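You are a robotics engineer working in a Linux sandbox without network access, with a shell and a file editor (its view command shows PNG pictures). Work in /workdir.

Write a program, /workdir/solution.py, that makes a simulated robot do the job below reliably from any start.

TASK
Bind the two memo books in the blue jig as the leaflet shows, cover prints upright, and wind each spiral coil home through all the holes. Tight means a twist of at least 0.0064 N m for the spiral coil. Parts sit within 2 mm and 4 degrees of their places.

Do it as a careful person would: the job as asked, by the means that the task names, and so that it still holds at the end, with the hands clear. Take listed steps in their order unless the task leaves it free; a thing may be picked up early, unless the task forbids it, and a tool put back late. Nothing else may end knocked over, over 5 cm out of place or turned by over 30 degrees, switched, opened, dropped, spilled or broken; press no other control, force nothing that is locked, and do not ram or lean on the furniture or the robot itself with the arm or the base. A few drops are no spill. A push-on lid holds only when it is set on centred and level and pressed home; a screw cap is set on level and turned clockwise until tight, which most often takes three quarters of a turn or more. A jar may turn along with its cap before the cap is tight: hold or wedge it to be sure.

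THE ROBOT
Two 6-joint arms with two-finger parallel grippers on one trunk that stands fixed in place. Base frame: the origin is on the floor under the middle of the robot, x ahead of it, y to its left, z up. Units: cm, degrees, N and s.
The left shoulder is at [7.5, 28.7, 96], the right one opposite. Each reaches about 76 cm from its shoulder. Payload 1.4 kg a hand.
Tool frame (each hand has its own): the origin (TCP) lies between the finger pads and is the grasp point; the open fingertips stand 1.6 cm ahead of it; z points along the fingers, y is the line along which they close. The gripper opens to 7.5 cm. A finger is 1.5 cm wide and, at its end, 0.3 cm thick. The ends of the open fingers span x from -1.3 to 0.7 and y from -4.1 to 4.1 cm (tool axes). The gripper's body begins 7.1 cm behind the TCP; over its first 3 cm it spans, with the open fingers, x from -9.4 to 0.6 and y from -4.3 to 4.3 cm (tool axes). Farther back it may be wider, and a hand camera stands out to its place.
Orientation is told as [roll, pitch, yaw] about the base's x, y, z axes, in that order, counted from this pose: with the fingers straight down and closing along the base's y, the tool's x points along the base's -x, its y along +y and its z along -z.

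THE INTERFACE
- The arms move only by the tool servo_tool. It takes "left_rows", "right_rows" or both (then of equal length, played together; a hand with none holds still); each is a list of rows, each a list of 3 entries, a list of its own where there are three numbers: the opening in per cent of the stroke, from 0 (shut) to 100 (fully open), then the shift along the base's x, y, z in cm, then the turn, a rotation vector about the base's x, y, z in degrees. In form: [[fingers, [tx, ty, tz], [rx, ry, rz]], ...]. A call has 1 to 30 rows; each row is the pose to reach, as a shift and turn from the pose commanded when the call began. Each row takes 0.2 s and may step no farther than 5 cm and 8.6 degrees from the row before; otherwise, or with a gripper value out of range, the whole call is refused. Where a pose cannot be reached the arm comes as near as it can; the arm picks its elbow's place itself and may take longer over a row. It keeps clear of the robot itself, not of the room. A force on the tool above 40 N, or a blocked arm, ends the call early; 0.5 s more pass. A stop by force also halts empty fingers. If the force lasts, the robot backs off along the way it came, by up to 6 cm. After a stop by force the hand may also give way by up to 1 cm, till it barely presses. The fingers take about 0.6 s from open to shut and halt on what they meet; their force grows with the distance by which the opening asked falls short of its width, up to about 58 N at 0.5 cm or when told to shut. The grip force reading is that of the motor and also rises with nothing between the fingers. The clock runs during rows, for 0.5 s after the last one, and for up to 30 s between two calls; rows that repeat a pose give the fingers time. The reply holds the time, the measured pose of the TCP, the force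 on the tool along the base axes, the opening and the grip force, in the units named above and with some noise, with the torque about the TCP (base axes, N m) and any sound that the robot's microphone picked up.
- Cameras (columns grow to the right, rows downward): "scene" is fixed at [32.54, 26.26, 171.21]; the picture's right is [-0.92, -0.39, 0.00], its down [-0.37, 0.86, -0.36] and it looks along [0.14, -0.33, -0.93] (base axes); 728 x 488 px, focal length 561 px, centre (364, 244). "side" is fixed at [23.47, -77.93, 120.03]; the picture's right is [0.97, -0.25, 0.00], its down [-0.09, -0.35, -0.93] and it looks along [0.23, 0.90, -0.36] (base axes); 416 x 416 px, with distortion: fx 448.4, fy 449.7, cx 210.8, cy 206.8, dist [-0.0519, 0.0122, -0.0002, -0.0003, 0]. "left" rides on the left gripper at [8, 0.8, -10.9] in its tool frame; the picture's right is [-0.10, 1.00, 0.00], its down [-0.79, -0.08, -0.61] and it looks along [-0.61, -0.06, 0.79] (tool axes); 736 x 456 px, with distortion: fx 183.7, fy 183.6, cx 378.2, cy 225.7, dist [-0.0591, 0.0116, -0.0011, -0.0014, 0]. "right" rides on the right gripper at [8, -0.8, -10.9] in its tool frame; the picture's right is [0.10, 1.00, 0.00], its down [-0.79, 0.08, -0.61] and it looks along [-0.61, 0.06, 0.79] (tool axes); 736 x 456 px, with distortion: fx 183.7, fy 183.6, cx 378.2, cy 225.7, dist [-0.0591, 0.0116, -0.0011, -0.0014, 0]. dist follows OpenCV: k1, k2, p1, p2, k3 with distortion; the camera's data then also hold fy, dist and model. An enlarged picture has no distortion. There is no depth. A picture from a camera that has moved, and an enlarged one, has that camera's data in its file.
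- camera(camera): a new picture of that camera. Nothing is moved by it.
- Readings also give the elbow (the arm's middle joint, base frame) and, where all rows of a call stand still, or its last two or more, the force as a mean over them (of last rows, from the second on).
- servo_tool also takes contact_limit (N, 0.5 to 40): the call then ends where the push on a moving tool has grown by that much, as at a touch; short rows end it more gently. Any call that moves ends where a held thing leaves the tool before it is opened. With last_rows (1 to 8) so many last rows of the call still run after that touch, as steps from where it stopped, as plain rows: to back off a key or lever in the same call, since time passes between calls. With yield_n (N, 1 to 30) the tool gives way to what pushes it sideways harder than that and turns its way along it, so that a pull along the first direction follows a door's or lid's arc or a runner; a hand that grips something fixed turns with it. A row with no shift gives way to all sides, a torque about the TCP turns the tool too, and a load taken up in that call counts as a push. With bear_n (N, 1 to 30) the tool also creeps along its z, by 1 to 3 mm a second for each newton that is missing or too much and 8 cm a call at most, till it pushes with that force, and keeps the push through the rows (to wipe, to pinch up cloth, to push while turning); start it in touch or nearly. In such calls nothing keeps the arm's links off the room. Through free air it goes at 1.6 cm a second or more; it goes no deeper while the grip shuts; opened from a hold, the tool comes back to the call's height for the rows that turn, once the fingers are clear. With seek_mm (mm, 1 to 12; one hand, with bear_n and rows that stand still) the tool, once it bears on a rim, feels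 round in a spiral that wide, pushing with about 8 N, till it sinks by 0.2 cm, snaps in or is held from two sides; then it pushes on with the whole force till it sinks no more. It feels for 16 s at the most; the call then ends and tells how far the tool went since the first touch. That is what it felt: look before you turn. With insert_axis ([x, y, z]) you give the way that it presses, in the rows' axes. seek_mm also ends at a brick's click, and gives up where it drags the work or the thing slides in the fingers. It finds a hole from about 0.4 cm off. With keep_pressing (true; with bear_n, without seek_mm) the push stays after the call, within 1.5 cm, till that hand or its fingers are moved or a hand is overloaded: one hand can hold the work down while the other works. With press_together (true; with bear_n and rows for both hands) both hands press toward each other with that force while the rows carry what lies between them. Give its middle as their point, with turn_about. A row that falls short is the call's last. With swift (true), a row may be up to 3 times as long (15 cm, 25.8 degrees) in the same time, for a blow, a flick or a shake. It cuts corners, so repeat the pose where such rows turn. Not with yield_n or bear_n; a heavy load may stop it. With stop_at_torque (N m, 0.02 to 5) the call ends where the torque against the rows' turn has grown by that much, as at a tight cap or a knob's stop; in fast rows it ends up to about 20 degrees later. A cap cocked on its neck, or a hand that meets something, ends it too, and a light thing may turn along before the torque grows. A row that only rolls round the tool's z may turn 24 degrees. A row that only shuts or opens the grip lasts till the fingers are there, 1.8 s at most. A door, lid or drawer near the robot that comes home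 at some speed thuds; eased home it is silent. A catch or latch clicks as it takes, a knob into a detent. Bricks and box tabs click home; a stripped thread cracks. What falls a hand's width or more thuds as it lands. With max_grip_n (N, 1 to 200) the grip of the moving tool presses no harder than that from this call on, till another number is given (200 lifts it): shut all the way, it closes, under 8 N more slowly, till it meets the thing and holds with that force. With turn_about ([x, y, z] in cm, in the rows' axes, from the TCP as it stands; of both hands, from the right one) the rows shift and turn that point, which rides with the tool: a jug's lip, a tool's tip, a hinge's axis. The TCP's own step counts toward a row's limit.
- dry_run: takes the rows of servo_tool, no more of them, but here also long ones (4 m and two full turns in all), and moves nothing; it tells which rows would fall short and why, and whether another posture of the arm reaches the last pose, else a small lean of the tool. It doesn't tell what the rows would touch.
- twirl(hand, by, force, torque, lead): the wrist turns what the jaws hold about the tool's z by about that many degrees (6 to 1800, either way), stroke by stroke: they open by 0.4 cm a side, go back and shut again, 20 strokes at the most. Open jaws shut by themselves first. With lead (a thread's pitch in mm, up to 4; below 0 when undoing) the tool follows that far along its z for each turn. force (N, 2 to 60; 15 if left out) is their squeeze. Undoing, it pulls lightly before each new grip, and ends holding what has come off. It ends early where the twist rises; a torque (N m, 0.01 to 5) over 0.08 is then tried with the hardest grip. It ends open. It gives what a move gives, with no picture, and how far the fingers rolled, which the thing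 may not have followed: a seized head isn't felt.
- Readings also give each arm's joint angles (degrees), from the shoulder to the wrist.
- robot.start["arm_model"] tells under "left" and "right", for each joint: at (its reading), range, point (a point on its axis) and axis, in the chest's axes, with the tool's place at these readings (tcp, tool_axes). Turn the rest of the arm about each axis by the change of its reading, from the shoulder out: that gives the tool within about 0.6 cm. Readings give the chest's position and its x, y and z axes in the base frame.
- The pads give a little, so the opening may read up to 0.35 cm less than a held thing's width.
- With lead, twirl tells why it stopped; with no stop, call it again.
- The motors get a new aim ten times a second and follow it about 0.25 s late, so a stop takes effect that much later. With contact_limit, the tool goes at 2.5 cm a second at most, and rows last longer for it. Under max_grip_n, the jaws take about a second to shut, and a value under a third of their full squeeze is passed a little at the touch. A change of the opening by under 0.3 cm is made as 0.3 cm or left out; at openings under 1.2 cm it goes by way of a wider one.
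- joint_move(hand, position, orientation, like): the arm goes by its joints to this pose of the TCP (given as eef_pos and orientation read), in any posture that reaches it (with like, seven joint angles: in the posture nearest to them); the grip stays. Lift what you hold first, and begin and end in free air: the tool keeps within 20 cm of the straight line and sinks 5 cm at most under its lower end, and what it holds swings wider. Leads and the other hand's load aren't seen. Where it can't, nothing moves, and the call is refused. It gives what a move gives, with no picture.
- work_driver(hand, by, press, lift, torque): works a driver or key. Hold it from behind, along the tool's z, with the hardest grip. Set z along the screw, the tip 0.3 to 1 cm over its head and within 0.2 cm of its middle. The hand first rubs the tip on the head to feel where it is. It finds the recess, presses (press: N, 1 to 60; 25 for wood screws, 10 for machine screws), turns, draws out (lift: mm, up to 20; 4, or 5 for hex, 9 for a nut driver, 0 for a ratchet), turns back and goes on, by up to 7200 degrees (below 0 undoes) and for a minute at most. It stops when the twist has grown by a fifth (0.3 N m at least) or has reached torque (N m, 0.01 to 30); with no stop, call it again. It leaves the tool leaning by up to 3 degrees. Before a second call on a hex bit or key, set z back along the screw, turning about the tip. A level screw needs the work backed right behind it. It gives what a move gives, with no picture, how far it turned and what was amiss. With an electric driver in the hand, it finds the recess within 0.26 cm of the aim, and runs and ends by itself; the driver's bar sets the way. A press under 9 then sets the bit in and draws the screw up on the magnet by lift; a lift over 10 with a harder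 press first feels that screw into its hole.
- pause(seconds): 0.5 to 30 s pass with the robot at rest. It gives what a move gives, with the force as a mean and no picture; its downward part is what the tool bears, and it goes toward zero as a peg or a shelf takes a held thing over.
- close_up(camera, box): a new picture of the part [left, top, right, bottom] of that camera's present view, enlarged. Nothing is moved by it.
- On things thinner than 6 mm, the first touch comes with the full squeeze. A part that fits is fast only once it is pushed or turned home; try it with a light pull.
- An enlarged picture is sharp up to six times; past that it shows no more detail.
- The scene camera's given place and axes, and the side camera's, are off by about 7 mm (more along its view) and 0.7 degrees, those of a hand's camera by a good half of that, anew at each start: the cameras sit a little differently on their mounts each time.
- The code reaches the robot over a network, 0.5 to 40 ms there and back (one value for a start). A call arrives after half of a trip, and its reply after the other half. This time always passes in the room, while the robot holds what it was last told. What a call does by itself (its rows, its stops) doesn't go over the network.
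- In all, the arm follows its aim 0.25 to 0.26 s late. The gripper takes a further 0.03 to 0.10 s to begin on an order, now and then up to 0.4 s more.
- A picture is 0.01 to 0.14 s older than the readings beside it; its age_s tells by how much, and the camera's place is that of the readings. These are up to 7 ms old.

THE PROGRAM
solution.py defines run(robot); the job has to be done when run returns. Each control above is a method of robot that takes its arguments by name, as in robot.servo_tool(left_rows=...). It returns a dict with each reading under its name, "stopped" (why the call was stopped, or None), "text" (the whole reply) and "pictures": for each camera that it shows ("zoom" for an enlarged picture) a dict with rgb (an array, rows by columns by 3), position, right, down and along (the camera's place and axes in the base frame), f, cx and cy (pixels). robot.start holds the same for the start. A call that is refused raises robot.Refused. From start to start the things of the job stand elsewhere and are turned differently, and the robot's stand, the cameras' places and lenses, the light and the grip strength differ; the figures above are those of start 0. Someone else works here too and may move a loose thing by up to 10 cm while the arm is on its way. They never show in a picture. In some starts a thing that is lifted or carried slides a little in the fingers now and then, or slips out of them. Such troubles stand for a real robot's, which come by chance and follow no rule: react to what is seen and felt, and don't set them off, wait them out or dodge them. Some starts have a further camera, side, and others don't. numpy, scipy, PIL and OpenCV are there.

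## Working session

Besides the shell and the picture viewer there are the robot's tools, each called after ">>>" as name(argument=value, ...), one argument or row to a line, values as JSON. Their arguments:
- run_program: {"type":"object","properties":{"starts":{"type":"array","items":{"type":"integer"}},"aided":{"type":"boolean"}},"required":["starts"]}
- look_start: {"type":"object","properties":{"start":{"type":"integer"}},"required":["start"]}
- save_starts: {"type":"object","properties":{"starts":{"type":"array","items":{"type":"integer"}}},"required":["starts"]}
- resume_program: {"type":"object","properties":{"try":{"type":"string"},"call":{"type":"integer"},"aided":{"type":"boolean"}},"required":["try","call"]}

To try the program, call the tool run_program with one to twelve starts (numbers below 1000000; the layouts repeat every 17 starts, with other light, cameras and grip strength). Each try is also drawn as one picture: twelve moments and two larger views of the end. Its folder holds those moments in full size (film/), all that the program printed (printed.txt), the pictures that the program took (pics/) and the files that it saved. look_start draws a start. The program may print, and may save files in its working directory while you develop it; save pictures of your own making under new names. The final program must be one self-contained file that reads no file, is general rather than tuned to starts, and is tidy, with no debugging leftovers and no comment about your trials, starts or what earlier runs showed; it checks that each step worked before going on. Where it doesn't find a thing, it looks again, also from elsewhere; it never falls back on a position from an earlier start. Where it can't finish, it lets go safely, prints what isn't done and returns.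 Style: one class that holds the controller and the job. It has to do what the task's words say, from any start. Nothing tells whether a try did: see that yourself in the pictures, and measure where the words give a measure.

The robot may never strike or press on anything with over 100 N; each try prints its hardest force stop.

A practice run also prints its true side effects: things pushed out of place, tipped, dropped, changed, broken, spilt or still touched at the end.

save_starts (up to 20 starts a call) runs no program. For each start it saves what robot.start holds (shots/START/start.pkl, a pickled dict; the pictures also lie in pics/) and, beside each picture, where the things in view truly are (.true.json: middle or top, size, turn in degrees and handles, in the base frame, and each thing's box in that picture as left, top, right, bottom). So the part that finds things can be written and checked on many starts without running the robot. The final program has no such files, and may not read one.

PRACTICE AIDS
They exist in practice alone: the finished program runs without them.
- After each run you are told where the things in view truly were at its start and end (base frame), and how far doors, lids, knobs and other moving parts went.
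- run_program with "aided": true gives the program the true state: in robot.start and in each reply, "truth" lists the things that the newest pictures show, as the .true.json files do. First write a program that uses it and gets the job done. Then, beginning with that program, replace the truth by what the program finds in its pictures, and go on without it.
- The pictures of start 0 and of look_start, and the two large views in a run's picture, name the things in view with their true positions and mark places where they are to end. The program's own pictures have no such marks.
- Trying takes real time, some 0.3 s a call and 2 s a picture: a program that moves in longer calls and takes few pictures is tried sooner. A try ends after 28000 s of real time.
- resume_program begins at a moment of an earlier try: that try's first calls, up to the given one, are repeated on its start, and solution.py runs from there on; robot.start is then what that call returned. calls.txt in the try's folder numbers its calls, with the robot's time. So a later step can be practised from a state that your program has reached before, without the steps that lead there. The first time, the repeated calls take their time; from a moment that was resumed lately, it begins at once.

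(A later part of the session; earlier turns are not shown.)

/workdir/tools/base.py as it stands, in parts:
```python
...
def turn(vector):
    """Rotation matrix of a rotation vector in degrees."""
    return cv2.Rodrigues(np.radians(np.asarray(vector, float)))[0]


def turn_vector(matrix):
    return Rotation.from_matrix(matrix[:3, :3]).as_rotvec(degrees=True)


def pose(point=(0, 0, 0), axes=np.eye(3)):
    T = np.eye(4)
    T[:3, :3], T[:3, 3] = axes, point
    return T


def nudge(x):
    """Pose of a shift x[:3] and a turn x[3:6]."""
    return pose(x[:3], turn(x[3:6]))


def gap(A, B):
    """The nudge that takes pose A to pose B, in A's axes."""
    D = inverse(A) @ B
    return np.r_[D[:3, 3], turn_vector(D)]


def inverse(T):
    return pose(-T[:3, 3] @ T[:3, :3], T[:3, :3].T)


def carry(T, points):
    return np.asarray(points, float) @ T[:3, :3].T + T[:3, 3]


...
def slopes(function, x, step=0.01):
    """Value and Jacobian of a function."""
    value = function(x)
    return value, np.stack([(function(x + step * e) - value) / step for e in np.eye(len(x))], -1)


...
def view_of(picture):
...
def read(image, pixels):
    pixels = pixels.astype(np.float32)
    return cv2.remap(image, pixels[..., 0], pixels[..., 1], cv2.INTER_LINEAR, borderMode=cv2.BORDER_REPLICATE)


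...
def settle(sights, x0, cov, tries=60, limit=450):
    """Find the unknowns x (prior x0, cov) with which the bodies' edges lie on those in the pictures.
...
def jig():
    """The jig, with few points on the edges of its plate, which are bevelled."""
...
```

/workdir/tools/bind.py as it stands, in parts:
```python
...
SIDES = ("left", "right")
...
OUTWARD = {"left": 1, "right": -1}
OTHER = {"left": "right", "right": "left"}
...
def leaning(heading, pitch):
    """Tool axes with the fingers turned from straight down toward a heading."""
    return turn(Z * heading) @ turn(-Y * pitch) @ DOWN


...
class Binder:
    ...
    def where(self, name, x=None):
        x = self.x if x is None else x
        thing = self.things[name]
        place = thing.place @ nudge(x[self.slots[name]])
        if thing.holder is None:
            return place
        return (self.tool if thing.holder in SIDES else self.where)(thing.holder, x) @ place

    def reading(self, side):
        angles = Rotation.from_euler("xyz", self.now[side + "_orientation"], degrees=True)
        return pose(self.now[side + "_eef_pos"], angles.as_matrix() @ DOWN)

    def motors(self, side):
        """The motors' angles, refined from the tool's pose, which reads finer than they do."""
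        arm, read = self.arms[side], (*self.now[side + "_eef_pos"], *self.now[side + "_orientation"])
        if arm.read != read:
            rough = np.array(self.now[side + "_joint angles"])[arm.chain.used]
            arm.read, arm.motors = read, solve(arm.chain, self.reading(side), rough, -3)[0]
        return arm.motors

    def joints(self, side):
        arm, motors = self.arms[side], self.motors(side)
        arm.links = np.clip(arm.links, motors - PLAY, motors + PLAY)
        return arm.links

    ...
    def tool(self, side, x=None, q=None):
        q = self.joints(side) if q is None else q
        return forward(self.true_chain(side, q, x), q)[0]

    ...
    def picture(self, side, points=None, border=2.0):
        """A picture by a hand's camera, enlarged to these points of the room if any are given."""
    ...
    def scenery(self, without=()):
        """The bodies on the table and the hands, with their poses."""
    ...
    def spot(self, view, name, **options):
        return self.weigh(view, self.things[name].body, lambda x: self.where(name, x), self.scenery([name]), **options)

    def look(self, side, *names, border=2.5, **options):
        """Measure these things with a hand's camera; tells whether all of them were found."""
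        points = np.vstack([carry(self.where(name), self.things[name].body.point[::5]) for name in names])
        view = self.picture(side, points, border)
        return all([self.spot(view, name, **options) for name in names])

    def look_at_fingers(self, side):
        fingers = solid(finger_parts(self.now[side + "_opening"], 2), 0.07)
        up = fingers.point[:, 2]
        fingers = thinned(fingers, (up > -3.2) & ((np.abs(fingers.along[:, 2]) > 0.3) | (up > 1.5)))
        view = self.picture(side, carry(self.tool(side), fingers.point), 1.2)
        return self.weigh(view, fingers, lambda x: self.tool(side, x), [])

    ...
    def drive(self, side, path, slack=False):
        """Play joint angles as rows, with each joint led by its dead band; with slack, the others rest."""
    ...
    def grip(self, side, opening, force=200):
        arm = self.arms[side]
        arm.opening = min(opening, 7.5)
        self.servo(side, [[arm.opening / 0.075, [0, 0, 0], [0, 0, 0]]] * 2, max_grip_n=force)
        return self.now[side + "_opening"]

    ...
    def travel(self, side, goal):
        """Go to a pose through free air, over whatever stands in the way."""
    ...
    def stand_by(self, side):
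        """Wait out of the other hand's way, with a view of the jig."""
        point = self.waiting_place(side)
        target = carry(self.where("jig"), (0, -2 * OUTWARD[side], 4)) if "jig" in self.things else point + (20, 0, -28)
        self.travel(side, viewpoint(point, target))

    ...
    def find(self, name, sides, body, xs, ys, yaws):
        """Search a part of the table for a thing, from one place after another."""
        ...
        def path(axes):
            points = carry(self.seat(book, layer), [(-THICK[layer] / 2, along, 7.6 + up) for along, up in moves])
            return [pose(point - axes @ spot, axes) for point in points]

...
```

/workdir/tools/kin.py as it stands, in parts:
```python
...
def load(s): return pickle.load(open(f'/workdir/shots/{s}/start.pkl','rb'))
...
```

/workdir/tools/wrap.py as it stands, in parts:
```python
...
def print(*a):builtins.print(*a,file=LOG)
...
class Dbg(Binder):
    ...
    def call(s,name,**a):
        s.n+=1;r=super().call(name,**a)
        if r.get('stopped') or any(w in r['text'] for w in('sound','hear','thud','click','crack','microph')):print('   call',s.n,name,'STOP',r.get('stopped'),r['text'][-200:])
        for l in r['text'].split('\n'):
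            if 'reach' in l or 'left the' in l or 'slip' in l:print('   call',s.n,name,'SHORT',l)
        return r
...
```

View /workdir/v/a.png

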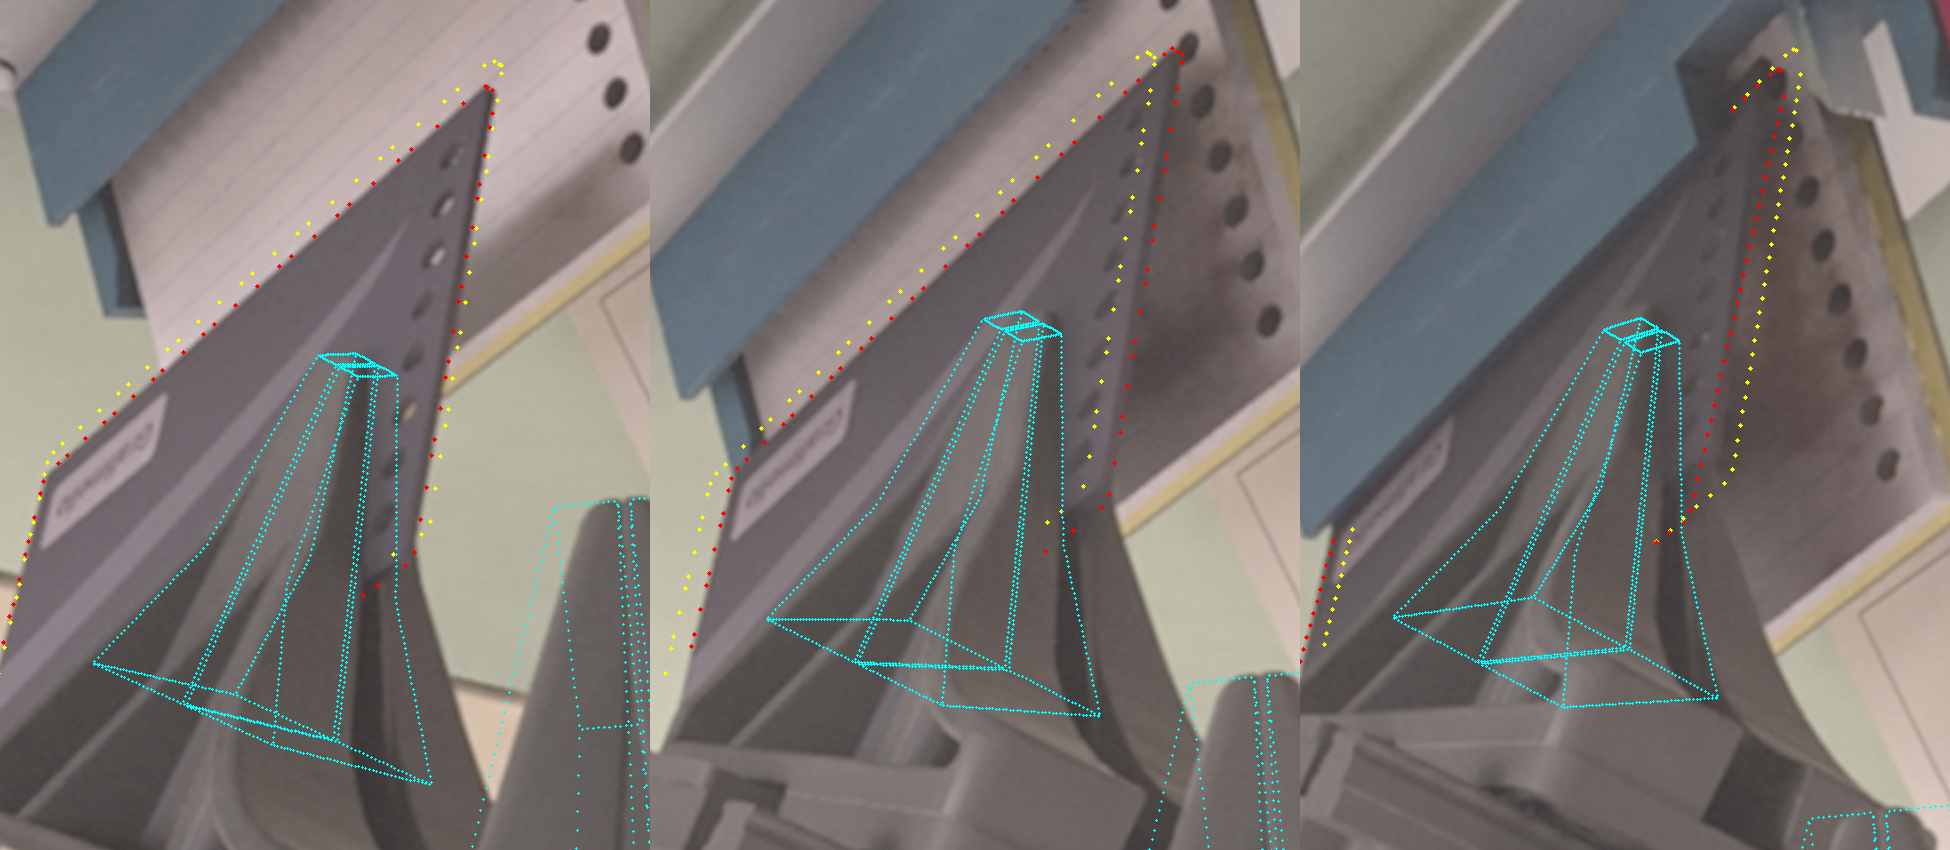

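```bash
cd /workdir/tools; export OMP_NUM_THREADS=1 OPENBLAS_NUM_THREADS=1
cat > t_play.py <<'EOF'
import re,glob,pickle,sys
import numpy as np
sys.path.insert(0,'.')
from bind import *
np.set_printoptions(precision=2,suppress=True,linewidth=220)
num=lambda s:np.array([float(x) for x in s.split()])
rows=[]
for run in sorted(glob.glob('/workdir/runs/07[78]*')+glob.glob('/workdir/runs/06[5-8]*')):
    try:L=open(run+'/log.txt').read().split('\n')
    except:continue
    for i,l in enumerate(L):
        m=re.match(r'== lifted (\w+) call',l)
        if not m:continue
        side=m[1];o=OTHER[side][0];q=None;fits=[];downs=[];n=None;stage=0
        for l2 in L[i+1:i+40]:
            if 'travel' in l2 and q is None:q=num(re.search(r'q \[(.*)\]',l2)[1])
            f=re.match(r'\s+fit\d+ %s %s load \[(.*?)\].*share ([\d.]+)'%(o,side),l2)
            if f:(fits if stage==0 else downs).append((num(f[1]),float(f[2])))
            g=re.match(r'== over \w+ call (\d+)',l2)
            if g and stage==0:n=int(g[1]);stage=1
            if l2.startswith('== try'):n2=int(l2.split()[4]);break
        else:continue
        if n is None or len(fits)!=2 or not downs:continue
        s=pickle.load(open(f'{run}/state{n}.pkl','rb'));a=s['arms'][side];s2=pickle.load(open(f'{run}/state{n2}.pkl','rb'));b=s2['arms'][side]
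        rows.append((run[-12:],side,s['laid'][side],a.motors-q,a.way,a.motors-a.links,fits[1],b.motors-a.motors,b.motors-b.links,downs[0]))
for r in sorted(rows,key=lambda r:(r[1],r[3][0])):
    print(r[0],r[1][0],r[2],'dq0 %.2f way %d trail %.2f'%(r[3][0],r[4][0],r[5][0]),'hover',r[6][0][:3],r[6][1],'| dq0 %.2f trail %.2f'%(r[7][0],r[8][0]),'down',r[9][0][:3],r[9][1])
EOF
python3 t_play.py | awk 'NR%2==0' | head -120
```

```text
078_start111 l 3 dq0 -1.36 way -1 trail -0.18 hover [-0.01  0.25 -0.17] 0.99 | dq0 0.44 trail 0.10 down [ 0.   -0.14  0.06] 0.98
078_start112 l 1 dq0 -1.11 way -1 trail -0.19 hover [ 0.08  0.09 -0.04] 1.0 | dq0 0.35 trail -0.12 down [-0.    0.02  0.04] 0.96
077_start107 l 1 dq0 -1.08 way -1 trail -0.18 hover [-0.07  0.1  -0.12] 1.0 | dq0 0.32 trail 0.13 down [-0.   -0.07  0.06] 1.0
077_start118 l 1 dq0 -1.06 way -1 trail -0.19 hover [-0.09  0.13 -0.08] 1.0 | dq0 0.30 trail 0.08 down [-0.   -0.05  0.06] 0.96
078_start115 l 1 dq0 -1.03 way -1 trail -0.19 hover [-0.06  0.11  0.03] 0.97 | dq0 0.27 trail -0.06 down [-0.   -0.05  0.04] 0.93
077_start107 l 2 dq0 -1.00 way -1 trail -0.18 hover [-0.08  0.04 -0.06] 1.0 | dq0 -0.11 trail -0.15 down [-0.   -0.07  0.13] 0.95
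078_start113 l 1 dq0 -0.98 way -1 trail -0.18 hover [ 0.11 -0.02  0.14] 0.99 | dq0 0.28 trail 0.07 down [-0.01  0.02 -0.01] 0.96
077_start101 l 1 dq0 -0.92 way -1 trail -0.19 hover [ 0.12 -0.05  0.04] 1.0 | dq0 0.10 trail -0.19 down [-0.01  0.1   0.05] 0.96
078_start114 l 1 dq0 -0.90 way -1 trail -0.09 hover [-0.05  0.12 -0.09] 0.93 | dq0 0.32 trail 0.19 down [ 0.   -0.08  0.11] 0.79
078_start109 l 2 dq0 -0.87 way -1 trail -0.18 hover [ 0.18 -0.11  0.1 ] 1.0 | dq0 -0.38 trail -0.06 down [-0.01  0.21 -0.07] 0.85
078_start113 l 3 dq0 -0.87 way -1 trail -0.18 hover [ 0.15  0.08 -0.08] 0.99 | dq0 0.27 trail 0.08 down [-0.    0.11 -0.06] 0.98
077_start108 l 3 dq0 -0.83 way -1 trail -0.19 hover [ 0.13  0.1  -0.05] 1.0 | dq0 0.19 trail 0.01 down [0.01 0.02 0.03] 1.0
078_start112 l 3 dq0 -0.81 way -1 trail -0.19 hover [ 0.07  0.09 -0.09] 0.99 | dq0 0.10 trail -0.09 down [ 0.   -0.02  0.02] 0.98
078_start114 l 3 dq0 -0.80 way -1 trail -0.07 hover [-0.01  0.17 -0.11] 0.89 | dq0 0.27 trail 0.19 down [ 0.   -0.03  0.05] 0.96
078_start109 l 1 dq0 -0.78 way -1 trail -0.18 hover [ 0.2  -0.05  0.05] 1.0 | dq0 0.05 trail 0.13 down [-0.    0.25 -0.05] 0.96
078_start110 l 2 dq0 -0.77 way -1 trail -0.15 hover [-0.16  0.16  0.07] 0.96 | dq0 0.55 trail 0.14 down [-0.   -0.14  0.02] 0.94
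077_start107 l 0 dq0 -0.69 way -1 trail -0.18 hover [-0.05  0.17 -0.14] 0.87 | dq0 0.29 trail 0.10 down [-0.   -0.05  0.05] 0.77
078_start110 l 1 dq0 -0.64 way -1 trail -0.19 hover [-0.11  0.11 -0.09] 1.0 | dq0 0.66 trail 0.17 down [-0.   -0.03 -0.01] 0.98
077_start101 l 0 dq0 -0.56 way -1 trail -0.19 hover [ 0.16 -0.02  0.07] 0.92 | dq0 0.20 trail 0.02 down [-0.    0.09  0.01] 0.87
078_start152 l 3 dq0 -0.54 way -1 trail -0.07 hover [-0.15  0.12 -0.16] 0.99 | dq0 -0.32 trail -0.13 down [ 0.   -0.06  0.1 ] 0.98
078_start109 l 3 dq0 -0.49 way -1 trail -0.18 hover [ 0.21 -0.05  0.1 ] 0.97 | dq0 -0.35 trail 0.18 down [ 0.    0.23 -0.16] 0.98
078_start110 l 0 dq0 -0.43 way -1 trail -0.19 hover [-0.1   0.19 -0.16] 0.95 | dq0 0.23 trail 0.05 down [-0.   -0.06  0.09] 0.85
077_start135 l 0 dq0 -0.11 way -1 trail 0.04 hover [-0.13 -0.31  0.25] 0.82 | dq0 0.11 trail 0.15 down [-0.02 -0.06 -0.22] 0.69
078_start114 l 0 dq0 1.96 way 1 trail 0.19 hover [-0.06  0.09 -0.09] 0.97 | dq0 0.02 trail 0.19 down [ 0.   -0.08  0.1 ] 0.91
078_start114 r 2 dq0 -2.38 way -1 trail -0.18 hover [-0.14 -0.08 -0.11] 0.98 | dq0 0.24 trail 0.05 down [-0.01  0.05  0.04] 0.92
078_start152 r 2 dq0 -1.07 way -1 trail -0.15 hover [-0.19 -0.24 -0.12] 0.96 | dq0 0.21 trail 0.06 down [-0.01  0.12 -0.04] 0.95
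078_start152 r 1 dq0 -1.02 way -1 trail -0.17 hover [-0.16 -0.31 -0.16] 0.98 | dq0 0.20 trail 0.03 down [0.   0.23 0.03] 0.9
078_start152 r 0 dq0 -0.96 way -1 trail -0.19 hover [-0.2  -0.12 -0.06] 0.92 | dq0 -0.00 trail -0.16 down [0.   0.1  0.01] 0.68
078_start110 r 0 dq0 -0.94 way -1 trail -0.18 hover [-0.11 -0.34 -0.16] 0.85 | dq0 0.54 trail 0.14 down [-0.01  0.1   0.1 ] 0.8
078_start109 r 2 dq0 -0.86 way -1 trail -0.19 hover [0.17 0.44 0.16] 0.99 | dq0 0.07 trail 0.08 down [-0.01 -0.25  0.07] 0.84
078_start110 r 1 dq0 -0.85 way -1 trail -0.16 hover [-0.21 -0.28 -0.21] 0.91 | dq0 0.34 trail 0.17 down [-0.    0.08 -0.02] 0.87
078_start109 r 1 dq0 -0.79 way -1 trail -0.19 hover [0.1  0.46 0.17] 0.94 | dq0 0.02 trail 0.08 down [-0.   -0.28  0.1 ] 0.89
077_start101 r 1 dq0 -0.72 way -1 trail -0.19 hover [0.1  0.29 0.13] 0.95 | dq0 0.12 trail 0.18 down [-0.   -0.3   0.06] 0.86
078_start111 r 1 dq0 -0.67 way -1 trail 0.06 hover [-0.14 -0.07  0.03] 0.97 | dq0 0.40 trail 0.18 down [-0.01  0.03 -0.03] 0.87
078_start109 r 0 dq0 -0.63 way -1 trail -0.19 hover [0.09 0.5  0.25] 0.91 | dq0 0.43 trail 0.09 down [-0.   -0.22  0.08] 0.83
077_start108 r 0 dq0 -0.59 way -1 trail -0.04 hover [ 0.1   0.07 -0.01] 0.94 | dq0 0.06 trail 0.18 down [ 0.   -0.27  0.21] 0.7
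077_start107 r 3 dq0 -0.53 way -1 trail -0.04 hover [-0.08 -0.17 -0.  ] 0.98 | dq0 -0.30 trail -0.02 down [-0.02  0.12 -0.07] 0.78
077_start107 r 2 dq0 -0.51 way -1 trail -0.07 hover [-0.17 -0.13  0.02] 0.98 | dq0 0.26 trail 0.18 down [-0.01  0.06 -0.1 ] 0.63
078_start111 r 0 dq0 -0.47 way -1 trail 0.05 hover [-0.05 -0.13 -0.11] 0.91 | dq0 0.24 trail 0.18 down [-0.    0.01  0.09] 0.68
078_start111 r 2 dq0 -0.45 way -1 trail 0.09 hover [-0.14  0.12  0.05] 0.97 | dq0 0.05 trail 0.18 down [-0.01 -0.01 -0.01] 0.84
077_start101 r 0 dq0 -0.44 way -1 trail -0.19 hover [0.12 0.28 0.05] 0.88 | dq0 -0.19 trail 0.10 down [-0.01 -0.25  0.22] 0.62
077_start108 r 1 dq0 -0.43 way -1 trail -0.04 hover [0.12 0.24 0.12] 0.97 | dq0 0.30 trail 0.18 down [-0.01 -0.26 -0.1 ] 0.92
077_start108 r 3 dq0 -0.39 way -1 trail -0.04 hover [0.12 0.26 0.12] 0.95 | dq0 -0.28 trail 0.18 down [-0.02 -0.27 -0.16] 0.88
078_start113 r 3 dq0 -0.36 way -1 trail 0.05 hover [0.05 0.36 0.2 ] 0.97 | dq0 -0.67 trail 0.12 down [-0.01 -0.27 -0.33] 0.9
077_start107 r 0 dq0 -0.36 way -1 trail -0.05 hover [-0.08 -0.36 -0.21] 0.92 | dq0 0.27 trail -0.06 down [0.   0.37 0.25] 0.89
078_start112 r 1 dq0 -0.32 way -1 trail 0.14 hover [-0.02  0.23  0.18] 0.96 | dq0 -0.20 trail 0.19 down [-0.01 -0.09  0.  ] 0.76
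078_start111 r 3 dq0 -0.15 way -1 trail 0.08 hover [-0.08 -0.06 -0.18] 0.95 | dq0 -0.07 trail 0.18 down [-0.    0.06 -0.  ] 0.92
```

```bash
cd /workdir; cat runs/083_start109/log.txt | cut -c1-220 | head -60; ls runs/083_start109 | head -40; cat runs/083_start109/solution.py 2>/dev/null | head -60; cat runs/078_start109/calls.txt | sed -n 268,290p | cut -c1-200
```

```text
['2.12 times; it has an f, cx and cy of its own', 'pictures', 'stopped', 'text', 'truth']
   travel right room 1.51 need 1.26 0 0 q [ 43.01  34.82  85.73  27.85  77.15 -45.92]
CREEP 275 False 16 [0.01 0.   0.  ] [0.02 0.   0.01] [0.03 0.   0.01] [-0.   -0.01  0.02 -0.09  0.07  0.02]
   fit134 r jig [ 0.07  0.44  0.59  0.54 -0.47  0.29] sd [0.16 1.12 0.88 3.79 2.97 0.83] share 0.43 surprise 1 
   fit135 l jig [-0.02 -0.08  0.04  0.05 -0.1  -0.13] sd [0.22 0.29 0.3  0.39 0.62 0.33] share 0.71 surprise 1 
   fit136 l right load [-0.04 -0.04  0.42  0.5  -0.57  0.2 ] sd [0.12 0.25 0.23 0.41 0.25 0.22] share 0.96 surprise 1 
CREEP 281 False 4 [0.01 0.   0.  ] [0.02 0.   0.  ] [0.03 0.   0.  ] [-0.   -0.    0.04 -0.11  0.07  0.02]
   fit137 l jig [-0.02 -0.05  0.02  0.04 -0.01 -0.12] sd [0.19 0.24 0.26 0.35 0.54 0.28] share 0.70 surprise 2 
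   fit138 l right load [0.1  0.48 0.33 0.6  0.29 0.17] sd [0.24 0.51 0.55 0.92 0.51 0.46] share 0.71 surprise 3 
   fit139 r jig [ 0.08 -0.03  0.07  0.03 -0.06 -0.09] sd [0.1  4.47 0.82 3.99 1.23 0.51] share 0.81 surprise 0 
   fit140 r right load [ 0.02  0.28 -0.1   0.68  0.45  0.05] sd [0.1  0.41 0.81 3.28 0.76 0.44] share 0.36 surprise 4 
== over right call 283 t=456.0
CREEP 287 True 1 [ 0.   -0.01 -0.01] [ 0.   -0.02 -0.02] [-0.01 -0.03 -0.03] [-0.03  0.01  0.02  0.03 -0.03  0.05]
CREEP 291 True 1 [-0.01  0.    0.  ] [-0.01  0.   -0.01] [-0.01  0.   -0.01] [ 0.01 -0.01  0.04 -0.03  0.    0.01]
CREEP 295 False 11 [ 0.    0.   -0.01] [ 0.    0.01 -0.01] [ 0.    0.01 -0.01] [ 0.01  0.02 -0.02 -0.01  0.    0.01]
   fit141 r jig [ 0.01 -0.35 -0.06 -0.14  0.23 -0.11] sd [0.14 0.05 0.28 1.34 0.98 0.67] share 0.62 surprise 3 
   fit142 r right load [-0.    0.    0.    0.02  0.02  0.06] sd [0.67 3.2  3.12 4.27 1.59 1.09] share 0.20 surprise 0 BAD
   fit143 l jig [-0.03 -0.03 -0.01  0.04  0.   -0.07] sd [0.15 0.19 0.21 0.3  0.53 0.23] share 0.73 surprise 0 
   fit144 l right load [-0.02 -1.39 -0.19 -0.48  0.08  1.02] sd [1.09 2.54 2.96 3.9  1.95 1.82] share 0.61 surprise 14 
   down [ -0.12  -0.52   0.82   0.59 -28.2    1.32] floor 0.62 along 0.05
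== try right call 297 t=471.1
      true (array([-2.98,  0.05,  0.11]), 'belief', array([-3.02, -0.58,  0.37]))
CREEP 301 False 5 [-0.01 -0.01  0.01] [-0.01  0.01  0.04] [0.02 0.01 0.05] [-0.01 -0.09  0.08 -0.14 -0.01  0.05]
CREEP 305 False 2 [0.   0.01 0.01] [0.01 0.02 0.01] [0.01 0.03 0.02] [ 0.02  0.04 -0.13  0.08  0.01  0.02]
   fit145 l jig [ 0.   -0.02  0.01  0.05  0.02 -0.05] sd [0.18 0.24 0.26 0.35 0.59 0.28] share 0.68 surprise 0 
   fit146 l right load [ 0.11  0.25 -0.37  2.48  0.24  0.51] sd [0.76 1.59 1.79 2.79 1.48 1.39] share 0.68 surprise 5 
   fit147 r jig [ 0.06  0.04  0.1   0.08 -0.11  0.19] sd [0.07 1.45 0.9  4.14 1.64 0.37] share 0.73 surprise 1 
   fit148 r right load [-0.08  0.18  0.22 -0.33 -0.45 -0.7 ] sd [0.16 0.55 1.41 2.86 1.58 0.48] share 0.38 surprise 11 
== over right call 307 t=481.4
CREEP 311 True 1 [ 0.   -0.02 -0.01] [ 0.   -0.03 -0.01] [ 0.   -0.03 -0.01] [-0.01  0.06 -0.13  0.2   0.04  0.03]
CREEP 315 True 1 [ 0.    0.   -0.01] [ 0.   -0.01 -0.01] [ 0.   -0.01 -0.01] [-0.03  0.05 -0.08  0.12 -0.09 -0.04]
CREEP 319 True 1 [ 0.   -0.01  0.  ] [ 0.   -0.01 -0.01] [ 0.   -0.02 -0.01] [-0.02 -0.02  0.06 -0.04 -0.01 -0.02]
CREEP 323 True 1 [0.   0.01 0.  ] [0.   0.01 0.01] [0.   0.01 0.01] [ 0.01  0.01 -0.04  0.03  0.    0.01]
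CREEP 327 True 1 [ 0.    0.   -0.01] [ 0.    0.   -0.01] [ 0.    0.   -0.02] [ 0.    0.02  0.02 -0.04  0.    0.  ]
CREEP 331 False 11 [-0.01  0.01  0.  ] [-0.01  0.03  0.  ] [-0.01  0.04  0.  ] [ 0.04 -0.05  0.15 -0.24  0.02  0.09]
   fit149 r jig [-0.04  0.03  0.01 -0.02 -0.02  0.22] sd [0.09 1.66 0.9  4.13 1.75 0.36] share 0.81 surprise 1 
   second fit 0.15 0.19 0.71 [ 0.36 -0.37 -0.15  0.1   0.83 -0.39]
   fit150 r right load [ 0.36 -0.37 -0.15  0.1   0.83 -0.39] sd [0.31 1.67 4.16 4.38 0.79 0.4 ] share 0.71 surprise 149 BAD
   fit151 l jig [ 0.02 -0.    0.02  0.08 -0.02 -0.11] sd [0.15 0.19 0.21 0.31 0.51 0.24] share 0.74 surprise 0 
   fit152 l right load [ 0.08 -0.53 -0.11  0.16  0.42  0.01] sd [0.7  1.52 1.73 2.83 1.46 1.32] share 0.74 surprise 1 
   down [ -0.17   0.27   2.21   0.29 -28.41   0.46] floor 0.62 along 0.45
== try right call 333 t=509.0
      true (array([-3.11,  0.75,  1.73]), 'belief', array([-3.08,  0.24,  1.75]))
CREEP 337 False 5 [-0.01  0.    0.02] [-0.01  0.02  0.05] [0.01 0.03 0.07] [ 0.03 -0.03 -0.08  0.05  0.04 -0.05]
CREEP 341 False 3 [ 0.    0.02 -0.04] [-0.02  0.02 -0.05] [-0.03  0.02 -0.06] [ 0.02 -0.02  0.2  -0.26 -0.06  0.05]
   fit153 l jig [-0.01 -0.02 -0.    0.03  0.02 -0.08] sd [0.18 0.24 0.26 0.35 0.59 0.28] share 0.64 surprise 0 
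   fit154 l right load [0.1  0.33 0.   0.49 0.23 0.28] sd [0.71 1.49 1.67 2.77 1.46 1.35] share 0.73 surprise 2 
   fit155 r jig [ 0.1   0.06  0.16  0.15 -0.19  0.17] sd [0.08 4.47 0.93 4.24 1.5  0.36] share 0.91 surprise 1 
   fit156 r right load [ 0.01  0.86  0.61  1.31  0.25 -0.03] sd [0.16 0.43 1.26 3.98 1.2  0.85] share 0.31 surprise 9 
== over right call 343 t=519.3
CREEP 347 True 1 [ 0.   -0.01  0.  ] [ 0.   -0.02  0.  ] [ 0.   -0.03  0.  ] [-0.01 -0.05  0.08 -0.05  0.04  0.08]
CREEP 351 True 1 [0.   0.01 0.  ] [0.   0.01 0.  ] [0.01 0.01 0.  ] [-0.04  0.03 -0.06  0.02 -0.11  0.08]
CREEP 355 True 1 [ 0.01  0.   -0.01] [ 0.01  0.   -0.01] [ 0.01  0.   -0.01] [ 0.    0.02 -0.02 -0.02  0.05  0.09]
CREEP 359 True 1 [ 0.    0.   -0.01] [ 0.   -0.01 -0.02] [ 0.   -0.01 -0.04] [-0.03  0.07 -0.05  0.06 -0.09 -0.04]
CREEP 363 True 1 [ 0.   -0.01  0.  ] [ 0.01 -0.01  0.  ] [ 0.01 -0.01  0.  ] [ 0.02  0.05 -0.11  0.11  0.13  0.07]
CREEP 367 False 11 [0. 0. 0.] [-0.01  0.    0.  ] [-0.01 -0.01 -0.01] [-0.03 -0.07  0.17 -0.17 -0.08  0.01]
   fit157 r jig [ 0.05  0.01 -0.03  0.01 -0.11  0.02] sd [0.12 0.34 0.93 4.11 1.46 0.63] share 0.37 surprise 1 
   fit158 r right load [ 0.01 -0.01  0.02 -0.06  0.15  0.04] sd [0.57 3.07 3.27 4.31 1.23 0.95] share 0.22 surprise 0 BAD
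   fit159 l jig [-0.    0.   -0.01  0.08  0.01 -0.08] sd [0.15 0.2  0.22 0.31 0.52 0.25] share 0.72 surprise 0 
   fit160 l right load [-0.03 -0.37 -0.16 -0.91 -0.03 -0.34] sd [0.71 1.54 1.71 2.91 1.6  1.37] share 0.68 surprise 2 
calls.txt
case134.pkl
case135.pkl
case136.pkl
case137.pkl
case138.pkl
case139.pkl
case140.pkl
case141.pkl
case142.pkl
case143.pkl
case144.pkl
case145.pkl
case146.pkl
case147.pkl
case148.pkl
case149.pkl
case150.pkl
case151.pkl
case152.pkl
case153.pkl
case154.pkl
case155.pkl
case156.pkl
case157.pkl
case158.pkl
case159.pkl
case160.pkl
case161.pkl
case162.pkl
case163.pkl
case164.pkl
case165.pkl
case166.pkl
case167.pkl
case168.pkl
case169.pkl
film
film.png
fit134.jpg
import sys; sys.path.insert(0,'/workdir/tools')
from wrap import *
class D(Dbg):
    def drive(s,side,path,slack=False):
        super().drive(side,path,slack);a=s.reading(side);qa=s.motors(side).copy();o=[]
        for k in range(3):
            s.call('pause',seconds=.5);o.append(s.reading(side)[:3,3]-a[:3,3])
        print('CREEP',s.n,slack,len(path),*o,s.motors(side)-qa)
def run(robot):
    d=D(robot,'/workdir/runs/078_start109/state270.pkl').fix()
    print(sorted(d.call('close_up',camera='left',box=[100,100,300,300]).keys()))
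    d.set_sheet('right',3);d.press_sheet('right',3)
268 438.4 s servo_tool
269 440.5 s servo_tool
270 443.4 s servo_tool
271 447.6 s servo_tool
272 447.7 s close_up
273 447.9 s close_up
274 449.8 s servo_tool
275 449.8 s close_up
276 450.0 s close_up
277 451.4 s servo_tool
278 452.6 s servo_tool
279 453.7 s servo_tool
280 454.8 s servo_tool
281 455.9 s servo_tool
282 459.1 s servo_tool
283 459.1 s close_up
284 459.5 s close_up
285 459.8 s close_up
286 462.0 s servo_tool
287 463.5 s servo_tool
288 463.5 s close_up
289 463.9 s close_up
290 465.3 s servo_tool
```

```bash
cd /workdir; cat > solution.py <<'EOF'
import sys; sys.path.insert(0,'/workdir/tools')
from wrap import *
def run(robot):
    d=Dbg(robot)
    for side in sorted(SIDES, key=lambda side: OUTWARD[side] * d.tool(side)[1, 3]):
        d.stand_by(side);d.picture(side);d.look_at_fingers(side)
    d.find("jig", SIDES, jig(), (35, 75), (-20, 30), (-6, 0, 6))
    data=[]
    for side in SIDES:
        out=OUTWARD[side];d.spot(d.picture(side),'jig')
        d.travel(side, pose(d.where("jig")[:3, 3] + (-9, 9 * out, 20), turn(-Y * 20) @ leaning(-90 * out, 30)))
        d.look(side,'jig',border=5);d.look(side,'jig')
        q0=d.joints(side).copy();body=d.things['jig'].body;arm=d.arms[side];res=[]
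        for j in range(6):
            got=[]
            for sgn in(1,-1):
                e=np.eye(6)[j]*sgn*2.5
                d.drive(side,[q0+e*k for k in(.5,1,1,.7,.4,.2,0)])
                view=d.picture(side,carry(d.where('jig'),body.point[::5]),1.5)
                q=d.motors(side).copy()
                cam=lambda q:d.tool(side,q=q)@arm.mount@nudge(d.x[d.slots[side+' mount']])
                C=inverse(cam(q));T0=C@d.where('jig')
                hid=[(o,C@at,.25) for o,at in d.scenery(['jig'])]
                v,G,share=settle([(view,body,lambda v:T0@nudge(v),lambda v:hid)],np.zeros(6),np.diag(np.square([.3]*3+[.6]*3)))
                J=slopes(lambda p:gap(T0,inverse(cam(p))@d.where('jig')),q)[1]
                got.append((q,v,G,J,share))
            (qa,va,G,J,sh),(qb,vb,_,_,_)=got;h=J[:,j];dv=va-vb
            p=h@G@dv/(h@G@h);r=dv-h*p
            print(side,j,'half play %.3f'%(p/2),'sd %.3f'%((h@G@h)**-.5/2),'rest chi %.1f'%(r@G@r),'dq',qa-qb,'share %.2f'%sh)
            res.append(p/2);data.append((side,j,got))
        builtins.print(side,np.round(res,3))
        d.stand_by(side)
    pickle.dump(data,open('play.pkl','wb'))
EOF
```

```text
(no output)
```

>>> run_program(
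  starts=[109,110,114,152,101,107],
)

```text
start 109: the program ran to its end; ended at 86 s after 68 calls; force stops 0; side effects: none; picture: runs/084_start109/film.png
truly, at the start (base frame, cm): back board middle [39.8, 31.9, 78.4], turned -101.0 degrees; squared block middle [36.3, 32.5, 78.4], turned -101.0 degrees; ruled block middle [32.7, 33.2, 78.4], turned -101.0 degrees; front cover middle [29.2, 33.9, 78.4], turned -101.0 degrees; back board middle [36.3, -14.9, 78.4], turned -126.0 degrees; squared block middle [33.4, -12.7, 78.4], turned -126.0 degrees; ruled block middle [30.5, -10.6, 78.4], turned -126.0 degrees; front cover middle [27.7, -8.5, 78.4], turned -126.0 degrees; spiral coil middle [35.3, 15.7, 80.1], turned -100.0 degrees; spiral coil middle [33.9, 7.8, 80.1], turned -100.0 degrees; sheet rack middle [34.5, 32.9, 75.3], turned -101.0 degrees; sheet rack middle [32.0, -11.7, 75.3], turned -126.0 degrees; peg board middle [34.6, 11.7, 76.1], turned -100.0 degrees; leaflet middle [67.1, 14.2, 87.3], turned -92.0 degrees
truly, at the end (base frame, cm): back board middle [39.8, 31.9, 78.4], turned -101.0 degrees; squared block middle [36.3, 32.5, 78.4], turned -101.0 degrees; ruled block middle [32.7, 33.2, 78.4], turned -101.0 degrees; front cover middle [29.2, 33.9, 78.4], turned -101.0 degrees; back board middle [36.3, -14.9, 78.4], turned -126.0 degrees; squared block middle [33.4, -12.7, 78.4], turned -126.0 degrees; ruled block middle [30.5, -10.6, 78.4], turned -126.0 degrees; front cover middle [27.7, -8.5, 78.4], turned -126.0 degrees; spiral coil middle [35.3, 15.7, 80.1], turned -100.0 degrees; spiral coil middle [33.9, 7.8, 80.1], turned -100.0 degrees; sheet rack middle [32.0, -11.7, 75.3], turned -126.0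 degrees; sheet rack middle [34.5, 32.9, 75.3], turned -101.0 degrees; peg board middle [34.6, 11.7, 76.1], turned -100.0 degrees; leaflet middle [67.1, 14.2, 87.3], turned -92.0 degrees
left [ 0.17  0.06  0.04  0.04  0.11 -0.04]
right [0.13 0.09 0.01 0.06 0.38 0.13]

start 110: the program ran to its end; ended at 88 s after 68 calls; force stops 0; side effects: none; picture: runs/084_start110/film.png
truly, at the start (base frame, cm): back board middle [58.6, 36.7, 78.4], turned -86.0 degrees; squared block middle [55.0, 36.4, 78.4], turned -86.0 degrees; ruled block middle [51.4, 36.2, 78.4], turned -86.0 degrees; front cover middle [47.8, 35.9, 78.4], turned -86.0 degrees; back board middle [48.5, -6.2, 78.4], turned -89.0 degrees; squared block middle [44.9, -6.3, 78.4], turned -89.0 degrees; ruled block middle [41.3, -6.3, 78.4], turned -89.0 degrees; front cover middle [37.7, -6.4, 78.4], turned -89.0 degrees; spiral coil middle [47.9, 16.4, 80.1], turned -87.0 degrees; spiral coil middle [48.3, 8.4, 80.1], turned -87.0 degrees; sheet rack middle [43.1, -6.3, 75.3], turned -89.0 degrees; peg board middle [48.1, 12.4, 76.1], turned -87.0 degrees; sheet rack middle [53.2, 36.3, 75.3], turned -86.0 degrees
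truly, at the end (base frame, cm): back board middle [58.6, 36.7, 78.4], turned -86.0 degrees; squared block middle [55.0, 36.4, 78.4], turned -86.0 degrees; ruled block middle [51.4, 36.2, 78.4], turned -86.0 degrees; front cover middle [47.8, 35.9, 78.4], turned -86.0 degrees; back board middle [48.5, -6.2, 78.4], turned -89.0 degrees; squared block middle [44.9, -6.3, 78.4], turned -89.0 degrees; ruled block middle [41.3, -6.3, 78.4], turned -89.0 degrees; front cover middle [37.7, -6.4, 78.4], turned -89.0 degrees; spiral coil middle [47.9, 16.4, 80.1], turned -87.0 degrees; spiral coil middle [48.3, 8.4, 80.1], turned -87.0 degrees; sheet rack middle [43.1, -6.3, 75.3], turned -89.0 degrees; peg board middle [48.1, 12.4, 76.1], turned -87.0 degrees; sheet rack middle [53.2, 36.3, 75.3], turned -86.0 degrees; parts bin middle [17.0, 64.0, 109.3], turned 0.0 degrees; leaflet middle [74.9, 3.9, 87.3], turned -84.0 degrees
left [ 0.18  0.06 -0.01 -0.01  0.09 -0.14]
right [0.15 0.13 0.   0.01 0.13 0.13]

start 114: the program ran to its end; ended at 84 s after 68 calls; force stops 0; side effects: none; picture: runs/084_start114/film.png
truly, at the start (base frame, cm): back board middle [39.5, 26.6, 78.4], turned -96.0 degrees; squared block middle [35.9, 27.0, 78.4], turned -96.0 degrees; ruled block middle [32.3, 27.4, 78.4], turned -96.0 degrees; front cover middle [28.7, 27.7, 78.4], turned -96.0 degrees; back board middle [39.7, -26.0, 78.4], turned -100.0 degrees; squared block middle [36.2, -25.4, 78.4], turned -100.0 degrees; ruled block middle [32.6, -24.8, 78.4], turned -100.0 degrees; front cover middle [29.1, -24.2, 78.4], turned -100.0 degrees; spiral coil middle [36.0, -4.1, 80.1], turned -67.0 degrees; spiral coil middle [39.2, -11.4, 80.1], turned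 -67.0 degrees; peg board middle [37.6, -7.7, 76.1], turned -67.0 degrees; sheet rack middle [34.4, -25.1, 75.3], turned -100.0 degrees; sheet rack middle [34.1, 27.2, 75.3], turned -96.0 degrees; leaflet middle [64.6, 7.6, 87.3], turned -97.0 degrees
truly, at the end (base frame, cm): back board middle [39.5, 26.6, 78.4], turned -96.0 degrees; squared block middle [35.9, 27.0, 78.4], turned -96.0 degrees; ruled block middle [32.3, 27.4, 78.4], turned -96.0 degrees; front cover middle [28.7, 27.7, 78.4], turned -96.0 degrees; back board middle [39.7, -26.0, 78.4], turned -100.0 degrees; squared block middle [36.2, -25.4, 78.4], turned -100.0 degrees; ruled block middle [32.6, -24.8, 78.4], turned -100.0 degrees; front cover middle [29.1, -24.2, 78.4], turned -100.0 degrees; spiral coil middle [36.0, -4.1, 80.1], turned -67.0 degrees; spiral coil middle [39.2, -11.4, 80.1], turned -67.0 degrees; sheet rack middle [34.4, -25.1, 75.3], turned -100.0 degrees; peg board middle [37.6, -7.7, 76.1], turned -67.0 degrees; sheet rack middle [34.1, 27.2, 75.3], turned -96.0 degrees; leaflet middle [64.6, 7.6, 87.3], turned -97.0 degrees
left [ 0.19  0.09 -0.    0.01 -0.06  0.05]
right [0.13 0.03 0.   0.04 0.11 0.12]

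start 152: the program ran to its end; ended at 87 s after 68 calls; force stops 0; side effects: none; picture: runs/084_start152/film.png
truly, at the start (base frame, cm): back board middle [43.5, 35.6, 78.4], turned -60.0 degrees; squared block middle [40.4, 33.8, 78.4], turned -60.0 degrees; ruled block middle [37.3, 32.0, 78.4], turned -60.0 degrees; front cover middle [34.1, 30.2, 78.4], turned -60.0 degrees; back board middle [40.2, -15.4, 78.4], turned -112.0 degrees; squared block middle [36.9, -14.0, 78.4], turned -112.0 degrees; ruled block middle [33.6, -12.7, 78.4], turned -112.0 degrees; front cover middle [30.2, -11.3, 78.4], turned -112.0 degrees; spiral coil middle [30.9, 18.9, 80.1], turned -56.0 degrees; spiral coil middle [35.3, 12.2, 80.1], turned -56.0 degrees; peg board middle [33.1, 15.5, 76.1], turned -56.0 degrees; sheet rack middle [38.8, 32.9, 75.3], turned -60.0 degrees; sheet rack middle [35.2, -13.4, 75.3], turned -112.0 degrees; leaflet middle [70.0, 7.1, 87.3], turned -90.0 degrees
truly, at the end (base frame, cm): back board middle [43.5, 35.6, 78.4], turned -60.0 degrees; squared block middle [40.4, 33.8, 78.4], turned -60.0 degrees; ruled block middle [37.3, 32.0, 78.4], turned -60.0 degrees; front cover middle [34.1, 30.2, 78.4], turned -60.0 degrees; back board middle [40.2, -15.4, 78.4], turned -112.0 degrees; squared block middle [36.9, -14.0, 78.4], turned -112.0 degrees; ruled block middle [33.6, -12.7, 78.4], turned -112.0 degrees; front cover middle [30.2, -11.3, 78.4], turned -112.0 degrees; spiral coil middle [30.9, 18.9, 80.1], turned -56.0 degrees; spiral coil middle [35.3, 12.2, 80.1], turned -56.0 degrees; sheet rack middle [35.2, -13.4, 75.3], turned -112.0 degrees; sheet rack middle [38.8, 32.9, 75.3], turned -60.0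 degrees; peg board middle [33.1, 15.5, 76.1], turned -56.0 degrees; parts bin middle [12.0, 64.0, 109.3], turned 0.0 degrees; leaflet middle [70.0, 7.1, 87.3], turned -90.0 degrees
left [0.17 0.13 0.01 0.08 0.04 0.09]
right [ 0.13  0.04 -0.    0.05  0.11  0.13]

start 101: the program ran to its end; ended at 88 s after 68 calls; force stops 0; side effects: none; picture: runs/084_start101/film.png
truly, at the start (base frame, cm): back board middle [43.5, 35.6, 78.4], turned -60.0 degrees; squared block middle [40.4, 33.8, 78.4], turned -60.0 degrees; ruled block middle [37.3, 32.0, 78.4], turned -60.0 degrees; front cover middle [34.1, 30.2, 78.4], turned -60.0 degrees; back board middle [40.2, -15.4, 78.4], turned -112.0 degrees; squared block middle [36.9, -14.0, 78.4], turned -112.0 degrees; ruled block middle [33.6, -12.7, 78.4], turned -112.0 degrees; front cover middle [30.2, -11.3, 78.4], turned -112.0 degrees; spiral coil middle [30.9, 18.9, 80.1], turned -56.0 degrees; spiral coil middle [35.3, 12.2, 80.1], turned -56.0 degrees; sheet rack middle [35.2, -13.4, 75.3], turned -112.0 degrees; peg board middle [33.1, 15.5, 76.1], turned -56.0 degrees; sheet rack middle [38.8, 32.9, 75.3], turned -60.0 degrees
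truly, at the end (base frame, cm): back board middle [43.5, 35.6, 78.4], turned -60.0 degrees; squared block middle [40.4, 33.8, 78.4], turned -60.0 degrees; ruled block middle [37.3, 32.0, 78.4], turned -60.0 degrees; front cover middle [34.1, 30.2, 78.4], turned -60.0 degrees; back board middle [40.2, -15.4, 78.4], turned -112.0 degrees; squared block middle [36.9, -14.0, 78.4], turned -112.0 degrees; ruled block middle [33.6, -12.7, 78.4], turned -112.0 degrees; front cover middle [30.2, -11.3, 78.4], turned -112.0 degrees; spiral coil middle [30.9, 18.9, 80.1], turned -56.0 degrees; spiral coil middle [35.3, 12.2, 80.1], turned -56.0 degrees; sheet rack middle [35.2, -13.4, 75.3], turned -112.0 degrees; sheet rack middle [38.8, 32.9, 75.3], turned -60.0 degrees; peg board middle [33.1, 15.5, 76.1], turned -56.0 degrees; parts bin middle [12.0, 64.0, 109.3], turned 0.0 degrees; leaflet middle [70.0, 7.1, 87.3], turned -90.0 degrees
left [ 0.17  0.03  0.04 -0.02  0.03 -0.05]
right [0.21 0.09 0.02 0.04 0.13 0.04]

start 107: the program ran to its end; ended at 87 s after 68 calls; force stops 0; side effects: none; picture: runs/084_start107/film.png
truly, at the start (base frame, cm): back board middle [39.0, 19.5, 78.4], turned -77.0 degrees; squared block middle [35.5, 18.7, 78.4], turned -77.0 degrees; ruled block middle [32.0, 17.8, 78.4], turned -77.0 degrees; front cover middle [28.4, 17.0, 78.4], turned -77.0 degrees; back board middle [39.1, -16.3, 78.4], turned -82.0 degrees; squared block middle [35.5, -16.8, 78.4], turned -82.0 degrees; ruled block middle [32.0, -17.3, 78.4], turned -82.0 degrees; front cover middle [28.4, -17.8, 78.4], turned -82.0 degrees; spiral coil middle [41.0, 4.0, 80.1], turned -84.0 degrees; spiral coil middle [41.8, -4.0, 80.1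], turned -84.0 degrees; sheet rack middle [33.8, -17.1, 75.3], turned -82.0 degrees; sheet rack middle [33.7, 18.2, 75.3], turned -77.0 degrees; peg board middle [41.4, 0.0, 76.1], turned -84.0 degrees; leaflet middle [66.7, 9.0, 87.3], turned -90.0 degrees; parts bin middle [12.0, 54.0, 109.3], turned 0.0 degrees
truly, at the end (base frame, cm): back board middle [39.0, 19.5, 78.4], turned -77.0 degrees; squared block middle [35.5, 18.7, 78.4], turned -77.0 degrees; ruled block middle [32.0, 17.8, 78.4], turned -77.0 degrees; front cover middle [28.4, 17.0, 78.4], turned -77.0 degrees; back board middle [39.1, -16.3, 78.4], turned -82.0 degrees; squared block middle [35.5, -16.8, 78.4], turned -82.0 degrees; ruled block middle [32.0, -17.3, 78.4], turned -82.0 degrees; front cover middle [28.4, -17.8, 78.4], turned -82.0 degrees; spiral coil middle [41.0, 4.0, 80.1], turned -84.0 degrees; spiral coil middle [41.8, -4.0, 80.1], turned -84.0 degrees; sheet rack middle [33.7, 18.2, 75.3], turned -77.0 degrees; sheet rack middle [33.8, -17.1, 75.3], turned -82.0 degrees; peg board middle [41.4, 0.0, 76.1], turned -84.0 degrees; leaflet middle [66.7, 9.0, 87.3], turned -90.0 degrees
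left [0.2  0.06 0.04 0.04 0.07 0.11]
right [0.12 0.03 0.   0.05 0.1  0.12]
```

```bash
cd /workdir; cat > solution.py <<'EOF'
import sys; sys.path.insert(0,'/workdir/tools')
from wrap import *
def run(robot):
    d=Dbg(robot);P=builtins.print;data=[]
    for side in SIDES:
        P(side,'mount',np.round(d.arms[side].mount[:3,3],3))
    def cmp(side,tag):
        a=d.reading(side);r=d.call('camera',camera=side);b=view_of(r['pictures'][side]).place
        r2=d.call('close_up',camera=side,box=[100,100,300,300]);c=view_of(r2['pictures']['zoom']).place
        T=b@inverse(d.arms[side].mount)
        P(side,tag,'cam-derived minus reply',np.round(T[:3,3]-a[:3,3],3),np.round(turn_vector(T[:3,:3]@a[:3,:3].T),2),'zoom',np.round(gap(b,c),2),'mount now',np.round((inverse(a)@b)[:3,3],3),[k for k in r if k not in('pictures','text')][:3])
        data.append((side,a,b))
    for side in SIDES:
        cmp(side,'start');d.grip(side,7.5);cmp(side,'still')
        for h in(0,-45,-90):
            d.travel(side,pose((36,16*OUTWARD[side],100),leaning(h*OUTWARD[side],20)));cmp(side,h)
    pickle.dump(data,open('d.pkl','wb'))
EOF
```

```text
(no output)
```

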